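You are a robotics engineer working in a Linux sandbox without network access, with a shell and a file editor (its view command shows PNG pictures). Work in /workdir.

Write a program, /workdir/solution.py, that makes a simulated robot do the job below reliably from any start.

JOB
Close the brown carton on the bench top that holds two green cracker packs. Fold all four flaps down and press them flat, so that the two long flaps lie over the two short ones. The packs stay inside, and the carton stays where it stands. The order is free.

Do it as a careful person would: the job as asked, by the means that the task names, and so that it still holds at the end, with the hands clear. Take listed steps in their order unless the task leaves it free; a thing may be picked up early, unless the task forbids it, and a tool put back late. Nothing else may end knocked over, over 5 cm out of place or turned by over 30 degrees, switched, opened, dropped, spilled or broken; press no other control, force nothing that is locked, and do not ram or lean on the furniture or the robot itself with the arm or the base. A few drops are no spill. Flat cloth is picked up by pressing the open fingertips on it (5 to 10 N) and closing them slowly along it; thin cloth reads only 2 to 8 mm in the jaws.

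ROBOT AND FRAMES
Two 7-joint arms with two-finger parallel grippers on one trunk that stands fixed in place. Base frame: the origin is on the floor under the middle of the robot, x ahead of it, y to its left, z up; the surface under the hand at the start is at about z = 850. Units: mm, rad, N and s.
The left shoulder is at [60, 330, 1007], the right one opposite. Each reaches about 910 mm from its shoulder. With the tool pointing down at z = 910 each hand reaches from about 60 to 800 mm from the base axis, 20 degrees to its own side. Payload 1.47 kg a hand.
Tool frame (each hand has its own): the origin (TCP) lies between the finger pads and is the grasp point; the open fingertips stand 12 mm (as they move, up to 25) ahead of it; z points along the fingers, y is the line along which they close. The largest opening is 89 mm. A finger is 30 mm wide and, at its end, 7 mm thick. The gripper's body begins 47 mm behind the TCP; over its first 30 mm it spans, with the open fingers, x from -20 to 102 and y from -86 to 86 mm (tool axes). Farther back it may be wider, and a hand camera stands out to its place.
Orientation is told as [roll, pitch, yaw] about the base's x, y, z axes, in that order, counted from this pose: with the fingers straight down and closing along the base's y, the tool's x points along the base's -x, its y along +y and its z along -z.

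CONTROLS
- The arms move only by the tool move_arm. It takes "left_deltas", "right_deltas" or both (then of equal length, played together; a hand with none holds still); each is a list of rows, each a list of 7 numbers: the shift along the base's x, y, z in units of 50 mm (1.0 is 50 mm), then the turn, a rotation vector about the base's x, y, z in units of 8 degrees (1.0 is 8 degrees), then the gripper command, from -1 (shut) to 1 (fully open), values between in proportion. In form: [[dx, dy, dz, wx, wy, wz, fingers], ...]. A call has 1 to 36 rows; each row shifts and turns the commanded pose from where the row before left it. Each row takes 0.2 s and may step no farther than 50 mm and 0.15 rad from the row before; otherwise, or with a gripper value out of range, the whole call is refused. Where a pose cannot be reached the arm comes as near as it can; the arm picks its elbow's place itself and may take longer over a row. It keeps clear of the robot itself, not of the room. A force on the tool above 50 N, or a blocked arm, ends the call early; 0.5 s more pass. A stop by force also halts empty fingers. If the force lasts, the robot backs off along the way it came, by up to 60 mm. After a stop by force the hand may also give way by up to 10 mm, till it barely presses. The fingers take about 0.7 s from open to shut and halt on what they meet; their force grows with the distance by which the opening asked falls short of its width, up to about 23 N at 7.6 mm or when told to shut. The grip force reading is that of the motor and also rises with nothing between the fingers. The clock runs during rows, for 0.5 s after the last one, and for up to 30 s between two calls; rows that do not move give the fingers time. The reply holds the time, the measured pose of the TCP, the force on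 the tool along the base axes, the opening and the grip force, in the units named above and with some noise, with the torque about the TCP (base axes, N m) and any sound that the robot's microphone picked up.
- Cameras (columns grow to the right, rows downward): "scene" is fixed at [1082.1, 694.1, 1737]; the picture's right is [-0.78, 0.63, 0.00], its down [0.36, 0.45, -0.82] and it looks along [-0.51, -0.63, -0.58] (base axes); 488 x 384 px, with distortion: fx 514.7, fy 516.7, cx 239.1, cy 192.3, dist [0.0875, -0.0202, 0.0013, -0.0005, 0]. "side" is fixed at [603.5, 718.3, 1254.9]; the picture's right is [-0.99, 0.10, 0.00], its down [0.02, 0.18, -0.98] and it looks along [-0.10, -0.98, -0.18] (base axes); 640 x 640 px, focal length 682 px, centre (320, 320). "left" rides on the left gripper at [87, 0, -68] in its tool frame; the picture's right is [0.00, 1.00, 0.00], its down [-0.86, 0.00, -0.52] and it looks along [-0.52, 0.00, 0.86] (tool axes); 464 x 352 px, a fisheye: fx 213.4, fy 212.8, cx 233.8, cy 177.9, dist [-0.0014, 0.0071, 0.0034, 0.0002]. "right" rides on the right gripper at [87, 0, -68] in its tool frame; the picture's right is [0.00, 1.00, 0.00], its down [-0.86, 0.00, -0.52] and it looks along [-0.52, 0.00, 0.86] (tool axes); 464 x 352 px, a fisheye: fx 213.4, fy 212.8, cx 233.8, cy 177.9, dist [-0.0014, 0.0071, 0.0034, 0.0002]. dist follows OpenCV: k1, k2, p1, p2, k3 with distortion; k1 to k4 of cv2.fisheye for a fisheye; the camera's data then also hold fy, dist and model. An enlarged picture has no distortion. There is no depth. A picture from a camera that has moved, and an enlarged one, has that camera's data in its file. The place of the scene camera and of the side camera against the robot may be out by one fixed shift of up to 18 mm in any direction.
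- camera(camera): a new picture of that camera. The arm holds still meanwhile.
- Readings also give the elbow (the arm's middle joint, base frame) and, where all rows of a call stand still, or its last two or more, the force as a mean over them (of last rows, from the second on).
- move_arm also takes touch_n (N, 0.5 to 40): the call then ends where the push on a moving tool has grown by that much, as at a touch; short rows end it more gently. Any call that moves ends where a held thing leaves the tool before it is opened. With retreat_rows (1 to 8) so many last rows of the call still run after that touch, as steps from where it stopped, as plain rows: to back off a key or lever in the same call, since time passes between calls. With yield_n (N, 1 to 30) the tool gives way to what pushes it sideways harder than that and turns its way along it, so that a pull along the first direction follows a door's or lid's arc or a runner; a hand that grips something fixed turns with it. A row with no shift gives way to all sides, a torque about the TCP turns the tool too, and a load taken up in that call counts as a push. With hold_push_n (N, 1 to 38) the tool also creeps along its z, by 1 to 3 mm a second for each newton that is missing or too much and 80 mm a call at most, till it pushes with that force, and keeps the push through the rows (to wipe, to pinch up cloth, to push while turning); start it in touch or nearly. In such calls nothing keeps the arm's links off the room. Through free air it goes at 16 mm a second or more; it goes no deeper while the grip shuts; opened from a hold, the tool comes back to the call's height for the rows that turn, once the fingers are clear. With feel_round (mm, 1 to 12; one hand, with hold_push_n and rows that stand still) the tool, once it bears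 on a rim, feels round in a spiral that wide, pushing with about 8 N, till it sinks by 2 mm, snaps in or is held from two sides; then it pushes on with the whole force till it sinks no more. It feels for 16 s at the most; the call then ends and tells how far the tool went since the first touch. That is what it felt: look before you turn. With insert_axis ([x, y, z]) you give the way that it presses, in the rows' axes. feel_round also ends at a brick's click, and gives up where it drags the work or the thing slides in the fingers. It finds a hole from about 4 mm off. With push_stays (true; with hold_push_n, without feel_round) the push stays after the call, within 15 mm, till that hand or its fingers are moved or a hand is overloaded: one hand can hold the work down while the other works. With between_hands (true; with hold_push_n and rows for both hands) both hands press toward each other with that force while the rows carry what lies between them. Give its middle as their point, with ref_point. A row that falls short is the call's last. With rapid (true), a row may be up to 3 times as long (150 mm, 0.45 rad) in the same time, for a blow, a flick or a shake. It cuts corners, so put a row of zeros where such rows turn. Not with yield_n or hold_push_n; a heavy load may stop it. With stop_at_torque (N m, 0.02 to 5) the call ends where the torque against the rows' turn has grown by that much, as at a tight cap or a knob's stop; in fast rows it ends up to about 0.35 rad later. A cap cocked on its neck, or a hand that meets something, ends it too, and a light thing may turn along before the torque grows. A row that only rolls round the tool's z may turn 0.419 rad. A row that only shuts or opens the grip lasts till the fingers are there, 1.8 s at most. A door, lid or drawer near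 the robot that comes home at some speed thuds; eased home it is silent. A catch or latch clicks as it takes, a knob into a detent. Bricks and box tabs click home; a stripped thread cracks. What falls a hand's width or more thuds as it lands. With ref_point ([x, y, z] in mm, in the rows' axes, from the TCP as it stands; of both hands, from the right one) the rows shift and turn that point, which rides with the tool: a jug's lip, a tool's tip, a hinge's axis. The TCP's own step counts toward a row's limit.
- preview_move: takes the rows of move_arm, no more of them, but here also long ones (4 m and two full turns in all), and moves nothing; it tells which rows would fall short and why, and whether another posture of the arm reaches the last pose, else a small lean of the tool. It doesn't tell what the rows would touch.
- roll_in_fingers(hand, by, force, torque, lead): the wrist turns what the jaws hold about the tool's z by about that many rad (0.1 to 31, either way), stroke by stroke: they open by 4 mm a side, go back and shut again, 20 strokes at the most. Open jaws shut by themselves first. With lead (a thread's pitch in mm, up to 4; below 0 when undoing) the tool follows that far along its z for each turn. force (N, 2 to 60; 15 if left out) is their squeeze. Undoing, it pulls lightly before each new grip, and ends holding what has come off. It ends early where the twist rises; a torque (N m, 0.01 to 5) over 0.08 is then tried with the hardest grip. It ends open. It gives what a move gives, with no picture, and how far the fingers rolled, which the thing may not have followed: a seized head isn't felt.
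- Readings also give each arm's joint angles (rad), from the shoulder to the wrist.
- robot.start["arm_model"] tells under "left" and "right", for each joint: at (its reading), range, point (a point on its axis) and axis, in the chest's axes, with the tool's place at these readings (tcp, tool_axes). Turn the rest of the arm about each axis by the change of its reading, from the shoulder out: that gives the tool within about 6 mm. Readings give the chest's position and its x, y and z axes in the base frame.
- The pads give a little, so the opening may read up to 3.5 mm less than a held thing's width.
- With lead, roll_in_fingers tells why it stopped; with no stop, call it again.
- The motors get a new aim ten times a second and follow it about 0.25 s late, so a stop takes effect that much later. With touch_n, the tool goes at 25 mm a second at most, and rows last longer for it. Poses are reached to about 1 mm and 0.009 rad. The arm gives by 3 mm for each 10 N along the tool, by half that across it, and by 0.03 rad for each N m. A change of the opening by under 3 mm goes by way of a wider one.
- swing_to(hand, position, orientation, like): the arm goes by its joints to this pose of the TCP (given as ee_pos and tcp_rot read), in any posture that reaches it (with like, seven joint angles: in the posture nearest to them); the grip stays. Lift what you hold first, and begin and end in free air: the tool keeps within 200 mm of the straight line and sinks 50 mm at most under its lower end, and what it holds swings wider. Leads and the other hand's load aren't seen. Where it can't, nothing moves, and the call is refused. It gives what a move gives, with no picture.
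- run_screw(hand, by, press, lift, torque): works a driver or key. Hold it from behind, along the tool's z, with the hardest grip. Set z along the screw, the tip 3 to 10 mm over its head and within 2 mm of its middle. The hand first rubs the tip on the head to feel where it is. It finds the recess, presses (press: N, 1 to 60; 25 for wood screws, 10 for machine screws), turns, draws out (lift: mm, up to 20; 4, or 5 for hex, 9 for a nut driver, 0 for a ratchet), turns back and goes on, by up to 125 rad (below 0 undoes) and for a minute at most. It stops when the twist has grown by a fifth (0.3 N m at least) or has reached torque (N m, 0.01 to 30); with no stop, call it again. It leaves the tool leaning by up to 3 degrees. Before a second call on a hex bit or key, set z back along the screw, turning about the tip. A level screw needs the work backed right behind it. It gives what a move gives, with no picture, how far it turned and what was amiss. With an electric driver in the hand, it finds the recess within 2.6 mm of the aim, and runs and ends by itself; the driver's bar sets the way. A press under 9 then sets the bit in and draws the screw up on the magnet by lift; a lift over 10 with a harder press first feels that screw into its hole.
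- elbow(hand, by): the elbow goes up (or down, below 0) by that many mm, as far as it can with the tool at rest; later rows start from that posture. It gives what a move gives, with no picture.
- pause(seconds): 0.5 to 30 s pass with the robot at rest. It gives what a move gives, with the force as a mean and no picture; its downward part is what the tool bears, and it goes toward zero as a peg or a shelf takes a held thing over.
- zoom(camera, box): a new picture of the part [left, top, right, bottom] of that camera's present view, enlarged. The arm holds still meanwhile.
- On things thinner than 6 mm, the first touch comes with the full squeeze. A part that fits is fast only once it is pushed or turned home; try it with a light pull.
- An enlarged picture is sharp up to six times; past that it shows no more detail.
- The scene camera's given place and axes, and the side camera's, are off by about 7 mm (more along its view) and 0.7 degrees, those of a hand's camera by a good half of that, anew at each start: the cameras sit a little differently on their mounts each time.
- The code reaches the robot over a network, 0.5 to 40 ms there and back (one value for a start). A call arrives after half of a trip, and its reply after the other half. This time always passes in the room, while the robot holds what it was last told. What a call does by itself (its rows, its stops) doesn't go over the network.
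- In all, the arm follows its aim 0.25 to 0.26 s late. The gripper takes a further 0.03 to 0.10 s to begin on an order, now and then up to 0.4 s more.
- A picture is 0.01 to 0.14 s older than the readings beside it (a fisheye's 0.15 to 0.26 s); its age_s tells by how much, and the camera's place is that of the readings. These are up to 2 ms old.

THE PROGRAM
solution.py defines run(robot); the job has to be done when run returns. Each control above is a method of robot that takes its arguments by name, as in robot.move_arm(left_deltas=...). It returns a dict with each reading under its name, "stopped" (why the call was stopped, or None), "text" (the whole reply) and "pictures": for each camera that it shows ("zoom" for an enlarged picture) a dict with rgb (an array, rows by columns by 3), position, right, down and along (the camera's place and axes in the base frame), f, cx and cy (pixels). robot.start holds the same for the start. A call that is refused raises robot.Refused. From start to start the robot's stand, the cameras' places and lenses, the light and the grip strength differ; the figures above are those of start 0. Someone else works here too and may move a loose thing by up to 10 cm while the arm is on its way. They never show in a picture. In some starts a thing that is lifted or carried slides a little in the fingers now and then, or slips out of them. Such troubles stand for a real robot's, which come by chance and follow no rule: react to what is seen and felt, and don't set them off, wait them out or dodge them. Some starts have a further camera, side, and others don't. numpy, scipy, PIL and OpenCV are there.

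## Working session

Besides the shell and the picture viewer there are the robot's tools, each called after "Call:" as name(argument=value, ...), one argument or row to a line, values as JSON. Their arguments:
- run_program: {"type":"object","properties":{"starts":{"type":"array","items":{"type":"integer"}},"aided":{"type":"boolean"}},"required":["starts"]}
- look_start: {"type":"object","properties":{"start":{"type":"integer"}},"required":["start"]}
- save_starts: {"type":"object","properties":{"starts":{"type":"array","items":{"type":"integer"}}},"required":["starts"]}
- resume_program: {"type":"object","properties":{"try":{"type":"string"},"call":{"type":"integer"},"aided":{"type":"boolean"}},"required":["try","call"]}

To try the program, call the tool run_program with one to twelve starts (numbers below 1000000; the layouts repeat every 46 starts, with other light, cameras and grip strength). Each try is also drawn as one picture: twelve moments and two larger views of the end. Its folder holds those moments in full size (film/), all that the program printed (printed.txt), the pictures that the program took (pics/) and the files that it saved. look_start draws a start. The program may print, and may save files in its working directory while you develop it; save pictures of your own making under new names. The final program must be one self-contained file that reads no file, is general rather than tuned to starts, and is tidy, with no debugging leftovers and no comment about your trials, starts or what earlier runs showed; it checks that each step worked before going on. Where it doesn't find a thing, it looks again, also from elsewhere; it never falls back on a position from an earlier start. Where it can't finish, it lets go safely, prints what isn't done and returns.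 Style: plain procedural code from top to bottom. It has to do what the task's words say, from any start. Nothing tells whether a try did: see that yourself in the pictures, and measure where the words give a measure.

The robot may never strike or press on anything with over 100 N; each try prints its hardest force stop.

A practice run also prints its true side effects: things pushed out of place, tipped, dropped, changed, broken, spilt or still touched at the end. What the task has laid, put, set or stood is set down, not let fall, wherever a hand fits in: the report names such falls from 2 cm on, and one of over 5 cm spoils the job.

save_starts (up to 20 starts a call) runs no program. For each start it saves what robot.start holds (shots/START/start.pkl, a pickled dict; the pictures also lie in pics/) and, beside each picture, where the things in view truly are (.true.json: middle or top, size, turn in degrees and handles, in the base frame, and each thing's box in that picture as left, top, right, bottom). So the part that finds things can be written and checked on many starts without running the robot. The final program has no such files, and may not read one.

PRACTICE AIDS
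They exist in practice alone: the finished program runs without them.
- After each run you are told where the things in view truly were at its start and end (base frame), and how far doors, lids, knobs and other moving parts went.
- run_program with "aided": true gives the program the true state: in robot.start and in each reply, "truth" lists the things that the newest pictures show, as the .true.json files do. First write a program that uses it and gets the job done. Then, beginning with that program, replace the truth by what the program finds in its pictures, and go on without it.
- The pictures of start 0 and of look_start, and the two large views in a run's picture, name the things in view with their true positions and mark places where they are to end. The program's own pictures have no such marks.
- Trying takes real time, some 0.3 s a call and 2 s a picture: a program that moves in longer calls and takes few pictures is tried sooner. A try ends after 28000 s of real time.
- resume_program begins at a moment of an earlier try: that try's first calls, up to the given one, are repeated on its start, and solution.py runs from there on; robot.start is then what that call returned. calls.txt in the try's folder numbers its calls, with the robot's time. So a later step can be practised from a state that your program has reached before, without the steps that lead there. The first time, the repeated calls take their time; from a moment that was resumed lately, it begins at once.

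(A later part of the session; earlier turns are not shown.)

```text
truly, parts that move: spare carton left flap turns from -90 (shut) to 60 (open) degrees: 7 at the start, 7 to 7 on the way, 7 at the end; spare carton right flap turns from -90 (shut) to 60 (open) degrees: 5 at the start, -90 to 5 on the way, -90 at the end; spare carton front flap turns from -90 (shut) to 60 (open) degrees: 35.2 at the start, 35.2 to 35.4 on the way, 35.4 at the end; spare carton back flap turns from -90 (shut) to 60 (open) degrees: 4 at the start, 4 to 4 on the way, 4 at the end
  move left True 7.6 F0 [0.6, -0.2, 0.1] tip [ 339.  192. 1215.] lean 0 elbow [  92.  101. 1192.] j7 3.058 
  move right True 9.5 F0 [-0.6, -0.3, 0.1] tip [ 503. -119. 1096.] lean 0 elbow [ 121. -293. 1294.] j7 -1.936 
look 10.5 True [0.0, 0.004, 0.0] 3.7s true [648.5  26.5] [7.0, 5.0, 35.2, 4.0] err [-1.4  1.2 -0.1 -1.8 -6.6  5.8  0.7 -0.2 -0.2 -1.8]
  move right True 18.2 F0 [0.3, -0.6, -0.5] tip [ 501. -120. 1017.] lean 0 elbow [ 114. -300. 1299.] j7 -1.923 
look 19.2 True [0.0, 0.01, 0.0] 3.9s true [648.5  26.5] [7.0, 5.0, 35.2, 4.0] err [-1.5  1.9 -0.2 -2.2 -6.9  6.5  0.7  0.5 -0.  -1.8]
  move right False 31.4 F0 [-0.4, 0.1, -1.0] tip [589. -25. 923.] lean 0 elbow [ 206. -204. 1237.] j7 -1.948 stopped in row 17 (right hand): the force on the tool changed by as much as was asked; the
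  move right True 36.2 F0 [-4.0, -2.4, 8.1] tip [ 572.   -8. 1093.] lean 18 elbow [ 186. -192. 1240.] j7 -1.778 
look 37.2 True [0.0, 0.005, 0.0] 2.9s true [648.5  26.5] [7.0, -90.0, 35.4, 4.0] err [ 0.9  2.3 -0.2 -2.  -6.1  5.1  0.6 -1.3 -0.1 -1.6]
  move right True 42.6 F0 [-0.5, -0.8, -0.1] tip [ 337. -192. 1213.] lean 0 elbow [  40. -415. 1291.] j7 -1.967 
look 43.6 True [0.0, 0.003, 0.0, 0.018] 2.4s true [648.5  26.5] [7.0, -90.0, 35.4, 4.0] err [ 0.6  0.7  0.2 -1.9 -5.5  4.6  0.3 -1.3 -0.5 -0.9]
The first short flap is not done yet: it is out of reach.
look 47.1 True [0.001, 0.003, 0.0, 0.018] 2.0s true [648.5  26.5] [7.0, -90.0, 35.4, 4.0] err [ 0.6  0.5  0.2 -1.9 -5.2  4.4  0.2 -1.4 -0.5 -0.8]
The first short flap is not done yet: it is out of reach.
look 50.4 True [0.0, 0.003, 0.0, 0.016] 1.8s true [648.5  26.5] [7.0, -90.0, 35.4, 4.0] err [ 0.6  0.4  0.3 -1.9 -4.9  4.2  0.1 -1.4 -0.4 -0.6]
The first short flap is not done yet: it is out of reach.
look 53.4 True [0.0, 0.003, 0.0, 0.013] 2.3s true [648.5  26.5] [7.0, -90.0, 35.4, 4.0] err [ 0.6  0.4  0.3 -1.9 -4.8  4.2  0.1 -1.5 -0.4 -0.5]
The first short flap is not done yet: it is out of reach.
look 56.9 True [0.0, 0.003, 0.0, 0.012] 2.0s true [648.5  26.5] [7.0, -90.0, 35.4, 4.0] err [ 0.5  0.2  0.3 -1.9 -4.7  4.1  0.1 -1.4 -0.4 -0.5]
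The first short flap is not done yet: it is out of reach.
look 60.0 True [0.0, 0.003, 0.0, 0.012] 2.0s true [648.5  26.5] [7.0, -90.0, 35.4, 4.0] err [ 0.5  0.3  0.3 -2.  -4.6  4.1  0.2 -1.5 -0.4 -0.4]
The first short flap is not done yet: it is out of reach.
Not done: the first short flap and those after it are not flat, as it is out of reach.

start 8: the program ran to its end; ended at 137 s after 81 calls; force stops 0; side effects: none; picture: runs/007_start8/film.png
truly, at the start (base frame, mm): spare carton left flap middle [733.0, 111.0, 983.0], turned to 7.0 degrees (shut -90.0, open 60.0); spare carton right flap middle [495.0, -127.0, 983.0], turned to 5.0 degrees (shut -90.0, open 60.0); spare carton front flap middle [502.0, 102.0, 977.0], turned to 35.2 degrees (shut -90.0, open 60.0); spare carton back flap middle [703.0, -98.0, 988.0], turned to 4.0 degrees (shut -90.0, open 60.0); cracker pack middle [566.0, -56.0, 881.0], turned -45.0 degrees; cookie pack middle [358.0, -546.0, 1092.0], turned -138.0 degrees; spare carton middle [613.0, -9.0, 886.0], turned -135.0 degrees
truly, at the end (base frame, mm): spare carton left flap middle [685.0, 63.0, 922.0], turned to -90.0 degrees (shut -90.0, open 60.0); spare carton right flap middle [543.0, -80.0, 922.0], turned to -90.0 degrees (shut -90.0, open 60.0); spare carton front flap middle [571.0, 35.0, 927.0], turned to -90.0 degrees (shut -90.0, open 60.0); spare carton back flap middle [657.0, -52.0, 927.0], turned to -90.0 degrees (shut -90.0, open 60.0); cookie pack middle [358.0, -546.0, 1092.0], turned -138.0 degrees; crisp bag middle [357.0, -592.0, 1351.0], turned -120.0 degrees; cookie pack middle [402.0, -590.0, 1092.0], turned -134.0 degrees
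truly, parts that move: spare carton left flap turns from -90 (shut) to 60 (open) degrees: 7 at the start, -90 to 7 on the way, -90 at the end; spare carton right flap turns from -90 (shut) to 60 (open) degrees: 5 at the start, -90 to 5 on the way, -90 at the end; spare carton front flap turns from -90 (shut) to 60 (open) degrees: 35.2 at the start, -90 to 35.9 on the way, -90 at the end; spare carton back flap turns from -90 (shut) to 60 (open) degrees: 4 at the start, -90 to 4.1 on the way, -90 at the end
.0] 2.1s true [613.5  -8.5] [-90.0, -90.0, 35.6, 4.1] err [-1.2 -1.2  0.2 -1.4 -3.8 -1.6  0.7  1.2  0.7 -0.4]
  move left True 74.3 F0 [-0.7, 0.1, 0.0] tip [ 337.  191. 1217.] lean 0 elbow [  14.  377. 1298.] j7 -2.114 
  move right True 76.8 F0 [0.2, 0.9, -0.7] tip [ 703. -158. 1092.] lean 17 elbow [ 239. -251. 1234.] j7 -2.339 
look 77.8 True [0.004, 0.013, 0.002] 1.8s true [613.5  -8.5] [-90.0, -90.0, 35.6, 4.1] err [ 0.4  1.3  0.1 -1.6 -3.1 -2.1  1.2 -0.8  0.1 -2.5]
  move right True 83.8 F0 [-0.3, -0.2, -0.1] tip [ 723. -156. 1013.] lean 12 elbow [ 266. -241. 1201.] j7 -2.332 
look 84.8 True [0.004, 0.009, 0.002] 2.0s true [613.5  -8.5] [-90.0, -90.0, 35.6, 4.1] err [ 0.3  0.9  0.1 -1.8 -2.4 -2.4  0.3 -0.6  0.2 -2.8]
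  move right False 95.5 F0 [-0.9, 0.7, -0.4] tip [645. -40. 928.] lean 0 elbow [ 243. -180. 1189.] j7 -2.094 stopped in row 17 (right hand): the force on the tool changed by as much as was asked; the
  move right True 100.2 F0 [-2.9, -0.1, 7.5] tip [ 628.  -56. 1086.] lean 9 elbow [ 207. -218. 1240.] j7 -2.093 
look 101.2 True [0.015, 0.01, 0.017] 1.9s true [613.5  -8.5] [-90.0, -90.0, 35.9, -90.0] err [ 2.5 -0.8  0.3 -2.  -2.2 -2.3  0.8 -0.  -0.6  0.2]
  move right True 105.2 F0 [-0.1, 0.3, 0.7] tip [ 438.  148. 1087.] lean 5 elbow [ 142. -167. 1242.] j7 -1.585 
look 106.2 True [0.003, 0.02, 0.013] 1.3s true [613.5  -8.5] [-90.0, -90.0, 35.9, -90.0] err [ 1.4  0.7  0.4 -2.1 -2.1 -2.3  0.4  0.5  1.5  1.6]
  move right True 112.8 F0 [-0.3, 0.2, -0.4] tip [ 447.  156. 1000.] lean 0 elbow [ 170. -169. 1230.] j7 -1.518 
look 113.8 True [None, 0.002, 0.014] 1.0s true [613.5  -8.5] [-90.0, -90.0, 35.9, -90.0] err [ 1.9  0.7  0.2 -2.  -2.1 -2.3 -0.1 -0.1  0.3  0.3]
  move right False 125.5 F0 [0.3, -0.4, 0.7] tip [590.  24. 928.] lean 0 elbow [ 228. -197. 1218.] j7 -1.836 stopped in row 17 (right hand): the force on the tool changed by as much as was asked; the
  move right True 130.2 F0 [-1.7, -1.1, 8.3] tip [ 573.   12. 1085.] lean 5 elbow [ 206. -223. 1244.] j7 -1.815 
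look 131.2 True [0.011, 0.008, 0.011] 1.9s true [614.   -8.5] [-90.0, -90.0, -90.0, -90.0] err [ 1.4 -0.1  0.4 -2.1 -1.9 -2.3  0.1  0.4  0.3  2.1]
  move right True 135.6 F0 [-1.1, 0.5, -0.1] tip [ 341. -187. 1216.] lean 0 elbow [  19. -384. 1296.] j7 -2.086 
look 136.6 True [0.009, 0.009, 0.023, 0.019] 3.5s true [614.   -8.5] [-90.0, -90.0, -90.0, -90.0] err [ 0.2  0.1  0.3 -2.2 -1.9 -2.4  0.3  0.9  3.2  3.4]
The carton is closed, with the long flaps flat over the short ones.

start 9: the program ran to its end; ended at 58 s after 62 calls; force stops 0; side effects: none; picture: runs/007_start9/film.png
truly, at the start (base frame, mm): spare carton left flap middle [769.0, 76.0, 983.0], turned to 7.0 degrees (shut -90.0, open 60.0); spare carton right flap middle [530.0, -162.0, 983.0], turned to 5.0 degrees (shut -90.0, open 60.0); spare carton front flap middle [538.0, 67.0, 977.0], turned to 35.2 degrees (shut -90.0, open 60.0); spare carton back flap middle [738.0, -133.0, 988.0], turned to 4.0 degrees (shut -90.0, open 60.0); cracker pack middle [601.0, -92.0, 881.0], turned -45.0 degrees
truly, at the end (base frame, mm): spare carton left flap middle [769.0, 76.0, 983.0], turned to 7.0 degrees (shut -90.0, open 60.0); spare carton right flap middle [578.0, -115.0, 922.0], turned to -90.0 degrees (shut -90.0, open 60.0); spare carton front flap middle [538.0, 67.0, 976.0], turned to 35.4 degrees (shut -90.0, open 60.0); spare carton back flap middle [738.0, -133.0, 988.0], turned to 4.0 degrees (shut -90.0, open 60.0); cookie pack middle [394.0, -581.0, 1092.0], turned -138.0 degrees
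truly, parts that move: spare carton left flap turns from -90 (shut) to 60 (open) degrees: 7 at the start, 7 to 7 on the way, 7 at the end; spare carton right flap turns from -90 (shut) to 60 (open) degrees: 5 at the start, -90 to 5 on the way, -90 at the end; spare carton front flap turns from -90 (shut) to 60 (open) degrees: 35.2 at the start, 35.2 to 35.4 on the way, 35.4 at the end; spare carton back flap turns from -90 (shut) to 60 (open) degrees: 4 at the start, 4 to 4 on the way, 4 at the end
  move left True 6.0 F0 [0.7, -0.8, -0.2] tip [ 339.  191. 1216.] lean 0 elbow [  96.   97. 1189.] j7 3.061 
  move right True 7.9 F0 [0.3, 0.1, 0.1] tip [ 502. -189. 1100.] lean 0 elbow [ 104. -323. 1299.] j7 -2.03 
look 8.9 True [0.001, 0.002, 0.019] 1.6s true [648.5 -44. ] [7.0, 5.0, 35.2, 4.0] err [-1.1  2.  -0.3 -2.  -7.5 10.7  1.4 -0.1 -3.2 -2.2]
  move right True 14.4 F0 [-0.3, -0.2, -0.1] tip [ 502. -187. 1022.] lean 0 elbow [ 101. -327. 1302.] j7 -2.009 
look 15.4 True [0.001, 0.007, 0.021] 1.8s true [648.5 -44. ] [7.0, 5.0, 35.2, 4.0] err [-1.5  1.8 -0.2 -2.6 -8.  11.6  1.1  0.7 -3.3 -2.1]
  move right False 25.4 F0 [-0.6, 0.0, 0.0] tip [590. -99. 923.] lean 0 elbow [ 185. -217. 1250.] j7 -2.115 stopped in row 17 (right hand): the force on the tool changed by as much as was asked; the
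  move right True 30.3 F0 [-3.2, -1.8, 8.4] tip [ 590.  -99. 1098.] lean 1 elbow [ 204. -229. 1247.] j7 -2.077 
look 31.3 True [0.001, 0.004, 0.026] 2.0s true [648.5 -44. ] [7.0, -90.0, 35.4, 4.0] err [ 1.1  1.6 -0.2 -3.4 -7.4 10.9  0.7 -1.8 -1.2 -1.8]
  move right True 35.5 F0 [0.3, -0.8, 0.0] tip [ 340. -189. 1215.] lean 0 elbow [  43. -416. 1293.] j7 -1.951 
look 36.5 True [0.002, 0.004, 0.034, 0.013] 3.9s true [648.5 -44. ] [7.0, -90.0, 35.4, 4.0] err [ 0.3  0.8 -0.1 -3.4 -7.  10.4  0.4 -1.2 -0.8 -1.6]
The first short flap is not done yet: it is out of reach.
look 41.6 True [0.001, 0.004, 0.028, 0.008] 3.5s true [648.5 -44. ] [7.0, -90.0, 35.4, 4.0] err [ 0.5  0.7 -0.1 -3.5 -6.8 10.1  0.3 -1.4 -0.8 -1.5]
The first short flap is not done yet: it is out of reach.
look 46.3 True [0.001, 0.004, 0.028, 0.005] 3.9s true [648.5 -44. ] [7.0, -90.0, 35.4, 4.0] err [ 0.6  0.6 -0.  -3.5 -6.6  9.9  0.1 -1.4 -0.7 -1.5]
The first short flap is not done yet: it is out of reach.
look 51.4 True [0.0, 0.004, 0.028, 0.005] 2.5s true [648.5 -44. ] [7.0, -90.0, 35.4, 4.0] err [ 0.7  0.5  0.  -3.6 -6.5  9.8  0.2 -1.6 -0.7 -1.4]
The first short flap is not done yet: it is out of reach.
look 55.0 True [0.001, 0.005, 0.026, 0.005] 2.0s true [648.5 -44. ] [7.0, -90.0, 35.4, 4.0] err [ 0.7  0.4 -0.  -3.6 -6.4  9.8  0.1 -1.6 -0.7 -1.4]
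The first short flap is not done yet: it is out of reach.
look 58.3 True [0.001, 0.004, 0.03, 0.005] 2.4s true [648.5 -44. ] [7.0, -90.0, 35.4, 4.0] err [ 0.7  0.4  0.  -3.6 -6.3  9.7  0.  -1.5 -0.6 -1.5]
The first short flap is not done yet: it is out of reach.
Not done: the first short flap and those after it are not flat, as it is out of reach.

start 10: the program ran to its end; ended at 138 s after 80 calls; force stops 0; side effects: none; picture: runs/007_start10/film.png
truly, at the start (base frame, mm): spare carton left flap middle [769.0, 146.0, 983.0], turned to 7.0 degrees (shut -90.0, open 60.0); spare carton right flap middle [530.0, -92.0, 983.0], turned to 5.0 degrees (shut -90.0, open 60.0); spare carton front flap middle [538.0, 138.0, 977.0], turned to 35.2 degrees (shut -90.0, open 60.0); spare carton back flap middle [738.0, -63.0, 988.0], turned to 4.0 degrees (shut -90.0, open 60.0)
truly, at the end (base frame, mm): spare carton left flap middle [721.0, 98.0, 922.0], turned to -90.0 degrees (shut -90.0, open 60.0); spare carton right flap middle [578.0, -45.0, 922.0], turned to -90.0 degrees (shut -90.0, open 60.0); spare carton front flap middle [606.0, 70.0, 927.0], turned to -90.0 degrees (shut -90.0, open 60.0); spare carton back flap middle [693.0, -17.0, 927.0], turned to -90.0 degrees (shut -90.0, open 60.0); cookie pack middle [394.0, -510.0, 1092.0], turned -138.0 degrees; crisp bag middle [393.0, -556.0, 1351.0], turned -120.0 degrees; cookie pack middle [437.0, -555.0, 1092.0], turned -134.0 degrees
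truly, parts that move: spare carton left flap turns from -90 (shut) to 60 (open) degrees: 7 at the start, -90 to 7 on the way, -90 at the end; spare carton right flap turns from -90 (shut) to 60 (open) degrees: 5 at the start, -90 to 5 on the way, -90 at the end; spare carton front flap turns from -90 (shut) to 60 (open) degrees: 35.2 at the start, -90 to 35.9 on the way, -90 at the end; spare carton back flap turns from -90 (shut) to 60 (open) degrees: 4 at the start, -90 to 4.1 on the way, -90 at the end
, 0.013, 0.002] 1.9s true [649.5  26.5] [-90.0, -90.0, 35.6, 4.1] err [-4.2  0.2  0.1 -2.2 -2.4  1.2  0.1 -0.6  2.7 -1.3]
  move left True 70.7 F0 [0.2, 0.5, 0.0] tip [ 341.  190. 1210.] lean 0 elbow [  28.  397. 1294.] j7 -2.035 
  move right True 74.2 F0 [0.1, 0.3, -0.3] tip [ 730. -136. 1093.] lean 23 elbow [ 247. -285. 1234.] j7 -2.22 
look 75.2 True [0.002, 0.004, 0.0] 1.7s true [649.5  26.5] [-90.0, -90.0, 35.6, 4.1] err [-3.8  0.7  0.2 -2.6 -2.4  0.6 -1.1 -2.3  4.8 -2.6]
  move right True 81.6 F0 [0.1, -0.6, -0.6] tip [ 744. -131. 1017.] lean 18 elbow [ 271. -273. 1209.] j7 -2.194 
look 82.7 True [0.0, 0.006, 0.0] 1.9s true [649.5  26.5] [-90.0, -90.0, 35.6, 4.1] err [-3.7  1.   0.3 -2.9 -2.1  0.6 -1.2 -2.5  4.9 -3.2]
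  move right False 93.3 F0 [-0.2, 0.1, 0.6] tip [669. -11. 928.] lean 5 elbow [ 266. -210. 1182.] j7 -1.941 stopped in row 17 (right hand): the force on the tool changed by as much as was asked; the
  move right True 98.2 F0 [-0.9, -1.5, 6.8] tip [ 652.  -31. 1089.] lean 15 elbow [ 229. -245. 1242.] j7 -1.963 
look 99.2 True [0.011, 0.002, 0.014] 1.7s true [649.5  26.5] [-90.0, -90.0, 35.9, -90.0] err [-0.3 -1.6  0.5 -2.8 -1.8  0.6 -1.1 -1.   4.4 -0.5]
  move right True 103.7 F0 [0.3, 0.5, 0.0] tip [ 467.  168. 1092.] lean 11 elbow [ 171. -188. 1246.] j7 -1.485 
look 104.8 True [0.007, 0.011, 0.012] 1.3s true [649.5  26.5] [-90.0, -90.0, 35.9, -90.0] err [-0.5 -0.4  0.4 -2.8 -1.8  0.6  0.3  1.1 -0.3 -0.2]
  move right True 112.2 F0 [0.1, -0.8, -0.3] tip [474. 186. 998.] lean 4 elbow [ 202. -160. 1203.] j7 -1.442 
look 113.2 True [None, 0.002, 0.013] 1.7s true [649.5  26.5] [-90.0, -90.0, 35.9, -90.0] err [-0.1  0.7  0.5 -2.7 -1.7  0.3  0.4  0.7  0.9 -0.5]
  move right False 125.9 F0 [0.0, -0.5, 0.1] tip [615.  56. 928.] lean 2 elbow [ 262. -196. 1181.] j7 -1.74 stopped in row 17 (right hand): the force on the tool changed by as much as was asked; the
  move right True 130.6 F0 [-3.2, -2.8, 8.2] tip [ 595.   39. 1087.] lean 12 elbow [ 216. -235. 1241.] j7 -1.754 
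look 131.6 True [0.007, 0.003, 0.032] 2.2s true [649.5  26.5] [-90.0, -90.0, -90.0, -90.0] err [-0.  -0.3  0.3 -2.7 -1.5  0.2  0.8  1.1 -1.6 -0.5]
  move right True 136.4 F0 [-0.1, 0.6, -0.4] tip [ 340. -195. 1215.] lean 0 elbow [   3. -356. 1299.] j7 -2.208 
look 137.5 True [0.003, 0.014, 0.032, 0.012] 2.3s true [649.5  26.5] [-90.0, -90.0, -90.0, -90.0] err [-1.6 -0.1  0.3 -2.7 -1.5  0.2  1.1  1.5  1.2  1.4]
The carton is closed, with the long flaps flat over the short ones.

start 11: the program ran to its end; ended at 59 s after 62 calls; force stops 0; side effects: none; picture: runs/007_start11/film.png
truly, at the start (base frame, mm): spare carton left flap middle [733.0, 111.0, 983.0], turned to 7.0 degrees (shut -90.0, open 60.0); spare carton right flap middle [495.0, -127.0, 983.0], turned to 5.0 degrees (shut -90.0, open 60.0); spare carton front flap middle [502.0, 102.0, 977.0], turned to 35.2 degrees (shut -90.0, open 60.0); spare carton back flap middle [703.0, -98.0, 988.0], turned to 4.0 degrees (shut -90.0, open 60.0); cookie pack middle [358.0, -546.0, 1092.0], turned -138.0 degrees; crisp bag middle [357.0, -592.0, 1351.0], turned -120.0 degrees
truly, at the end (base frame, mm): spare carton left flap middle [733.0, 111.0, 983.0], turned to 7.0 degrees (shut -90.0, open 60.0); spare carton right flap middle [542.0, -80.0, 922.0], turned to -90.0 degrees (shut -90.0, open 60.0); spare carton front flap middle [502.0, 102.0, 976.0], turned to 35.4 degrees (shut -90.0, open 60.0); spare carton back flap middle [703.0, -98.0, 988.0], turned to 4.0 degrees (shut -90.0, open 60.0); cookie pack middle [358.0, -546.0, 1092.0], turned -138.0 degrees; crisp bag middle [357.0, -592.0, 1351.0], turned -120.0 degrees; cookie pack middle [402.0, -590.0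, 1092.0], turned -134.0 degrees; cracker pack middle [566.0, -56.0, 881.0], turned -45.0 degrees
truly, parts that move: spare carton left flap turns from -90 (shut) to 60 (open) degrees: 7 at the start, 7 to 7 on the way, 7 at the end; spare carton right flap turns from -90 (shut) to 60 (open) degrees: 5 at the start, -90 to 5 on the way, -90 at the end; spare carton front flap turns from -90 (shut) to 60 (open) degrees: 35.2 at the start, 35.2 to 35.4 on the way, 35.4 at the end; spare carton back flap turns from -90 (shut) to 60 (open) degrees: 4 at the start, 4 to 4 on the way, 4 at the end
  move left True 5.5 F0 [1.0, -0.8, -1.0] tip [ 340.  190. 1214.] lean 0 elbow [  95.   95. 1191.] j7 3.058 
  move right True 7.6 F0 [0.0, -0.7, 0.9] tip [ 465. -155. 1090.] lean 0 elbow [  86. -341. 1304.] j7 -1.885 
look 8.6 True [0.001, 0.004, 0.003] 1.7s true [613.5  -8.5] [7.0, 5.0, 35.2, 4.0] err [-1.9  0.5  0.  -1.1 -5.6 -0.5  1.4 -0.1 -0.4 -1.9]
  move right True 14.2 F0 [0.8, 0.4, -0.3] tip [ 465. -154. 1011.] lean 0 elbow [  84. -342. 1305.] j7 -1.888 
look 15.2 True [0.002, 0.008, 0.003] 2.2s true [613.5  -8.5] [7.0, 5.0, 35.2, 4.0] err [-2.2  0.8  0.  -1.7 -6.2  0.7  1.1  0.8 -0.5 -2. ]
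  move right False 25.5 F0 [0.5, 0.6, -0.3] tip [555. -64. 923.] lean 0 elbow [ 167. -225. 1265.] j7 -2.002 stopped in row 17 (right hand): the force on the tool changed by as much as was asked; the
  move right True 30.1 F0 [-2.0, -0.2, 7.2] tip [ 555.  -64. 1087.] lean 0 elbow [ 180. -231. 1259.] j7 -1.96 
look 31.1 True [0.002, 0.004, 0.002] 1.8s true [613.5  -8.5] [7.0, -90.0, 35.4, 4.0] err [ 0.1  0.3 -0.  -1.9 -5.9 -0.2  0.9 -1.7 -0.9 -1.2]
  move right True 35.3 F0 [0.5, 0.0, -0.7] tip [ 340. -192. 1217.] lean 1 elbow [  38. -408. 1293.] j7 -1.997 
look 36.3 True [0.002, 0.005, 0.006, 0.01] 3.6s true [613.5  -8.5] [7.0, -90.0, 35.4, 4.0] err [-0.7 -0.4  0.2 -1.8 -5.5 -0.8  0.6 -1.1 -0.5 -1.8]
The first short flap is not done yet: it is out of reach.
look 41.2 True [0.001, 0.005, 0.005, 0.01] 4.1s true [613.5  -8.5] [7.0, -90.0, 35.4, 4.0] err [-0.6 -0.4  0.2 -1.8 -5.3 -1.   0.5 -1.1 -0.5 -1.7]
The first short flap is not done yet: it is out of reach.
look 46.5 True [0.002, 0.005, 0.003, 0.01] 3.6s true [613.5  -8.5] [7.0, -90.0, 35.4, 4.0] err [-0.5 -0.4  0.2 -1.8 -5.2 -1.1  0.4 -1.3 -0.4 -1.7]
The first short flap is not done yet: it is out of reach.
look 51.4 True [0.002, 0.005, 0.003, 0.01] 2.2s true [613.5  -8.5] [7.0, -90.0, 35.4, 4.0] err [-0.6 -0.5  0.3 -1.9 -5.2 -1.2  0.5 -1.3 -0.4 -1.7]
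The first short flap is not done yet: it is out of reach.
look 54.9 True [0.002, 0.005, 0.003, 0.007] 2.3s true [613.5  -8.5] [7.0, -90.0, 35.4, 4.0] err [-0.5 -0.5  0.3 -1.9 -5.1 -1.3  0.4 -1.3 -0.4 -1.6]
The first short flap is not done yet: it is out of reach.
look 58.4 True [0.002, 0.005, 0.003, 0.01] 2.3s true [613.5  -8.5] [7.0, -90.0, 35.4, 4.0] err [-0.5 -0.5  0.3 -1.9 -5.1 -1.3  0.4 -1.3 -0.4 -1.7]
The first short flap is not done yet: it is out of reach.
Not done: the first short flap and those after it are not flat, as it is out of reach.

start 12: the program ran to its end; ended at 134 s after 81 calls; force stops 0; side effects: none; picture: runs/007_start12/film.png
truly, at the start (base frame, mm): spare carton left flap middle [769.0, 76.0, 983.0], turned to 7.0 degrees (shut -90.0, open 60.0); spare carton right flap middle [530.0, -162.0, 983.0], turned to 5.0 degrees (shut -90.0, open 60.0); spare carton front flap middle [538.0, 67.0, 977.0], turned to 35.2 degrees (shut -90.0, open 60.0); spare carton back flap middle [738.0, -133.0, 988.0], turned to 4.0 degrees (shut -90.0, open 60.0); cracker pack middle [601.0, -92.0, 881.0], turned -45.0 degrees
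truly, at the end (base frame, mm): spare carton left flap middle [721.0, 27.0, 922.0], turned to -90.0 degrees (shut -90.0, open 60.0); spare carton right flap middle [578.0, -115.0, 922.0], turned to -90.0 degrees (shut -90.0, open 60.0); spare carton front flap middle [606.0, 0.0, 927.0], turned to -90.0 degrees (shut -90.0, open 60.0); spare carton back flap middle [693.0, -87.0, 927.0], turned to -90.0 degrees (shut -90.0, open 60.0); cookie pack middle [394.0, -581.0, 1092.0], turned -138.0 degrees
truly, parts that move: spare carton left flap turns from -90 (shut) to 60 (open) degrees: 7 at the start, -90 to 7 on the way, -90 at the end; spare carton right flap turns from -90 (shut) to 60 (open) degrees: 5 at the start, -90 to 5 on the way, -90 at the end; spare carton front flap turns from -90 (shut) to 60 (open) degrees: 35.2 at the start, -90 to 35.9 on the way, -90 at the end; spare carton back flap turns from -90 (shut) to 60 (open) degrees: 4 at the start, -90 to 4.1 on the way, -90 at the end
 0.013, 0.036] 2.5s true [649.5 -44.5] [-90.0, -90.0, 35.6, 4.1] err [-3.2  1.7  0.1 -3.3 -5.7  1.   1.4  1.3  1.7 -2. ]
  move left True 69.2 F0 [0.0, 0.8, 0.0] tip [ 341.  190. 1215.] lean 0 elbow [  14.  372. 1297.] j7 -2.122 
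  move right True 72.1 F0 [0.6, 0.6, 0.4] tip [ 734. -203. 1092.] lean 21 elbow [ 255. -271. 1224.] j7 -2.431 
look 73.2 True [0.005, 0.014, 0.001] 1.9s true [649.5 -44.5] [-90.0, -90.0, 35.6, 4.1] err [ 0.2  1.9  0.1 -3.5 -5.   0.1  1.7 -1.4 -2.2 -2.8]
  move right True 79.7 F0 [-0.1, -0.8, 0.2] tip [ 747. -195. 1016.] lean 17 elbow [ 275. -258. 1204.] j7 -2.424 
look 80.7 True [0.003, 0.011, 0.001] 2.1s true [649.5 -44.5] [-90.0, -90.0, 35.6, 4.1] err [ 0.6  1.5  0.  -3.7 -4.2 -0.4  0.8 -1.9 -2.3 -2.7]
  move right False 91.2 F0 [-0.4, 0.1, -0.7] tip [680. -77. 928.] lean 1 elbow [ 268. -193. 1174.] j7 -2.173 stopped in row 17 (right hand): the force on the tool changed by as much as was asked; the
  move right True 95.9 F0 [-1.7, -0.8, 7.3] tip [ 662.  -95. 1086.] lean 11 elbow [ 228. -227. 1230.] j7 -2.183 
look 96.9 True [0.02, 0.009, 0.008] 2.2s true [649.5 -44. ] [-90.0, -90.0, 35.9, -90.0] err [ 2.4 -0.3  0.3 -3.9 -3.8 -0.5  1.3 -1.2 -0.9  0.2]
  move right True 101.1 F0 [0.1, 0.3, 0.6] tip [ 478.  114. 1092.] lean 5 elbow [ 155. -169. 1238.] j7 -1.691 
look 102.1 True [0.012, 0.011, 0.007] 2.2s true [649.5 -44. ] [-90.0, -90.0, 35.9, -90.0] err [ 1.7  0.7  0.2 -4.  -3.8 -0.3  0.6 -0.5  0.9  1.8]
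  move right True 109.0 F0 [0.1, -0.4, 0.0] tip [486. 119. 995.] lean 0 elbow [ 161. -154. 1225.] j7 -1.731 
look 110.0 True [None, 0.001, 0.006] 1.3s true [649.5 -44. ] [-90.0, -90.0, 35.9, -90.0] err [ 1.8  0.8  0.1 -4.  -3.8 -0.3 -0.7 -0.6 -0.5  1.9]
  move right False 122.0 F0 [0.4, -0.7, 0.8] tip [619. -12. 928.] lean 0 elbow [ 226. -175. 1202.] j7 -2.037 stopped in row 17 (right hand): the force on the tool changed by as much as was asked; the
  move right True 126.8 F0 [-2.6, -1.5, 7.7] tip [ 606.  -24. 1088.] lean 8 elbow [ 202. -209. 1237.] j7 -2.014 
look 127.8 True [0.016, 0.007, 0.02] 2.1s true [649.5 -44. ] [-90.0, -90.0, -90.0, -90.0] err [ 2.2  0.2  0.1 -4.1 -3.7 -0.3 -0.2  0.  -0.2  2.6]
  move right True 132.4 F0 [0.5, 0.3, -0.9] tip [ 340. -191. 1214.] lean 0 elbow [  47. -418. 1291.] j7 -1.946 
look 133.5 True [0.01, 0.009, 0.035, 0.018] 2.4s true [649.5 -44. ] [-90.0, -90.0, -90.0, -90.0] err [ 0.6  0.4  0.  -4.1 -3.7 -0.3  0.4  0.9  2.5  3.2]
The carton is closed, with the long flaps flat over the short ones.

start 13: the program ran to its end; ended at 139 s after 80 calls; force stops 0; side effects: none; picture: runs/007_start13/film.png
truly, at the start (base frame, mm): spare carton left flap middle [769.0, 146.0, 983.0], turned to 7.0 degrees (shut -90.0, open 60.0); spare carton right flap middle [530.0, -92.0, 983.0], turned to 5.0 degrees (shut -90.0, open 60.0); spare carton front flap middle [538.0, 138.0, 977.0], turned to 35.2 degrees (shut -90.0, open 60.0); spare carton back flap middle [738.0, -63.0, 988.0], turned to 4.0 degrees (shut -90.0, open 60.0); cookie pack middle [394.0, -510.0, 1092.0], turned -138.0 degrees; cookie pack middle [437.0, -555.0, 1092.0], turned -134.0 degrees; cracker pack middle [601.0, -21.0, 881.0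], turned -45.0 degrees
truly, at the end (base frame, mm): spare carton left flap middle [721.0, 98.0, 922.0], turned to -90.0 degrees (shut -90.0, open 60.0); spare carton right flap middle [578.0, -45.0, 922.0], turned to -90.0 degrees (shut -90.0, open 60.0); spare carton front flap middle [606.0, 70.0, 927.0], turned to -90.0 degrees (shut -90.0, open 60.0); spare carton back flap middle [693.0, -17.0, 927.0], turned to -90.0 degrees (shut -90.0, open 60.0); cookie pack middle [394.0, -510.0, 1092.0], turned -138.0 degrees; crisp bag middle [393.0, -556.0, 1351.0], turned -120.0 degrees; cookie pack middle [437.0, -555.0, 1092.0], turned -134.0 degrees
truly, parts that move: spare carton left flap turns from -90 (shut) to 60 (open) degrees: 7 at the start, -90 to 7 on the way, -90 at the end; spare carton right flap turns from -90 (shut) to 60 (open) degrees: 5 at the start, -90 to 5 on the way, -90 at the end; spare carton front flap turns from -90 (shut) to 60 (open) degrees: 35.2 at the start, -90 to 35.8 on the way, -90 at the end; spare carton back flap turns from -90 (shut) to 60 (open) degrees: 4 at the start, -90 to 4.1 on the way, -90 at the end
9, 0.012, 0.0] 1.8s true [649.   26.5] [-90.0, -90.0, 35.6, 4.1] err [-2.8  2.3  0.  -0.6 -2.4 -1.6  0.3 -0.2  2.6 -1.6]
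  move left True 73.2 F0 [0.4, -0.8, 0.4] tip [ 342.  190. 1214.] lean 0 elbow [  14.  359. 1298.] j7 -2.161 
  move right True 76.7 F0 [0.3, 0.7, 0.4] tip [ 732. -134. 1095.] lean 23 elbow [ 248. -243. 1224.] j7 -2.347 
look 77.7 True [0.003, 0.006, 0.0] 1.9s true [649.   26.5] [-90.0, -90.0, 35.6, 4.1] err [-2.4  2.4  0.3 -1.1 -2.4 -1.5 -0.4 -1.5  1.4 -2.7]
  move right True 84.3 F0 [-0.2, -0.6, -0.4] tip [ 742. -129. 1014.] lean 18 elbow [ 265. -229. 1195.] j7 -2.358 
look 85.3 True [0.003, 0.006, 0.0] 1.9s true [649.   26.5] [-90.0, -90.0, 35.6, 4.1] err [-2.2  2.2  0.1 -1.6 -2.  -1.1 -0.1 -0.9  1.4 -3.3]
  move right False 95.6 F0 [0.3, 0.5, -0.3] tip [670. -11. 928.] lean 5 elbow [ 252. -170. 1170.] j7 -2.1 stopped in row 17 (right hand): the force on the tool changed by as much as was asked; the
  move right True 101.0 F0 [-3.2, -0.8, 8.4] tip [ 652.  -29. 1086.] lean 15 elbow [ 209. -207. 1235.] j7 -2.115 
look 102.0 True [0.01, 0.005, 0.016] 1.5s true [649.5  26.5] [-90.0, -90.0, 35.8, -90.0] err [-0.2  0.2  0.3 -1.8 -1.9 -1.   0.1 -0.1  0.3 -0.6]
  move right True 106.0 F0 [0.2, -0.5, 0.0] tip [ 465.  172. 1094.] lean 11 elbow [ 159. -172. 1237.] j7 -1.532 
look 107.0 True [0.0, 0.016, 0.006] 2.1s true [649.5  26.5] [-90.0, -90.0, 35.8, -90.0] err [-0.8  1.2  0.2 -1.9 -1.8 -0.9 -0.1  0.   1.6  0.9]
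  move right True 114.5 F0 [0.0, -0.2, -0.2] tip [477. 184. 997.] lean 5 elbow [ 209. -170. 1211.] j7 -1.417 
look 115.5 True [None, 0.001, 0.009] 1.4s true [649.5  26.5] [-90.0, -90.0, 35.8, -90.0] err [-0.6  1.4 -0.1 -1.9 -1.8 -0.9 -0.7 -0.6  1.   0.8]
  move right False 127.6 F0 [0.4, 0.4, -0.2] tip [612.  57. 928.] lean 2 elbow [ 262. -204. 1185.] j7 -1.7 stopped in row 17 (right hand): the force on the tool changed by as much as was asked; the
  move right True 132.4 F0 [-2.5, -2.2, 7.1] tip [ 596.   37. 1088.] lean 13 elbow [ 217. -240. 1246.] j7 -1.728 
look 133.4 True [0.009, 0.002, 0.012] 2.1s true [649.5  26.5] [-90.0, -90.0, -90.0, -90.0] err [-0.   1.2  0.3 -1.9 -1.7 -0.9 -0.4 -0.1  0.8  2.5]
  move right True 138.2 F0 [0.8, -0.4, -0.3] tip [ 338. -187. 1214.] lean 0 elbow [   0. -343. 1296.] j7 -2.215 
look 139.2 True [0.005, 0.012, 0.012, 0.017] 2.6s true [649.5  26.5] [-90.0, -90.0, -90.0, -90.0] err [-1.7  1.4  0.1 -1.9 -1.7 -0.9 -0.5  0.4  2.7  4.1]
The carton is closed, with the long flaps flat over the short ones.
```

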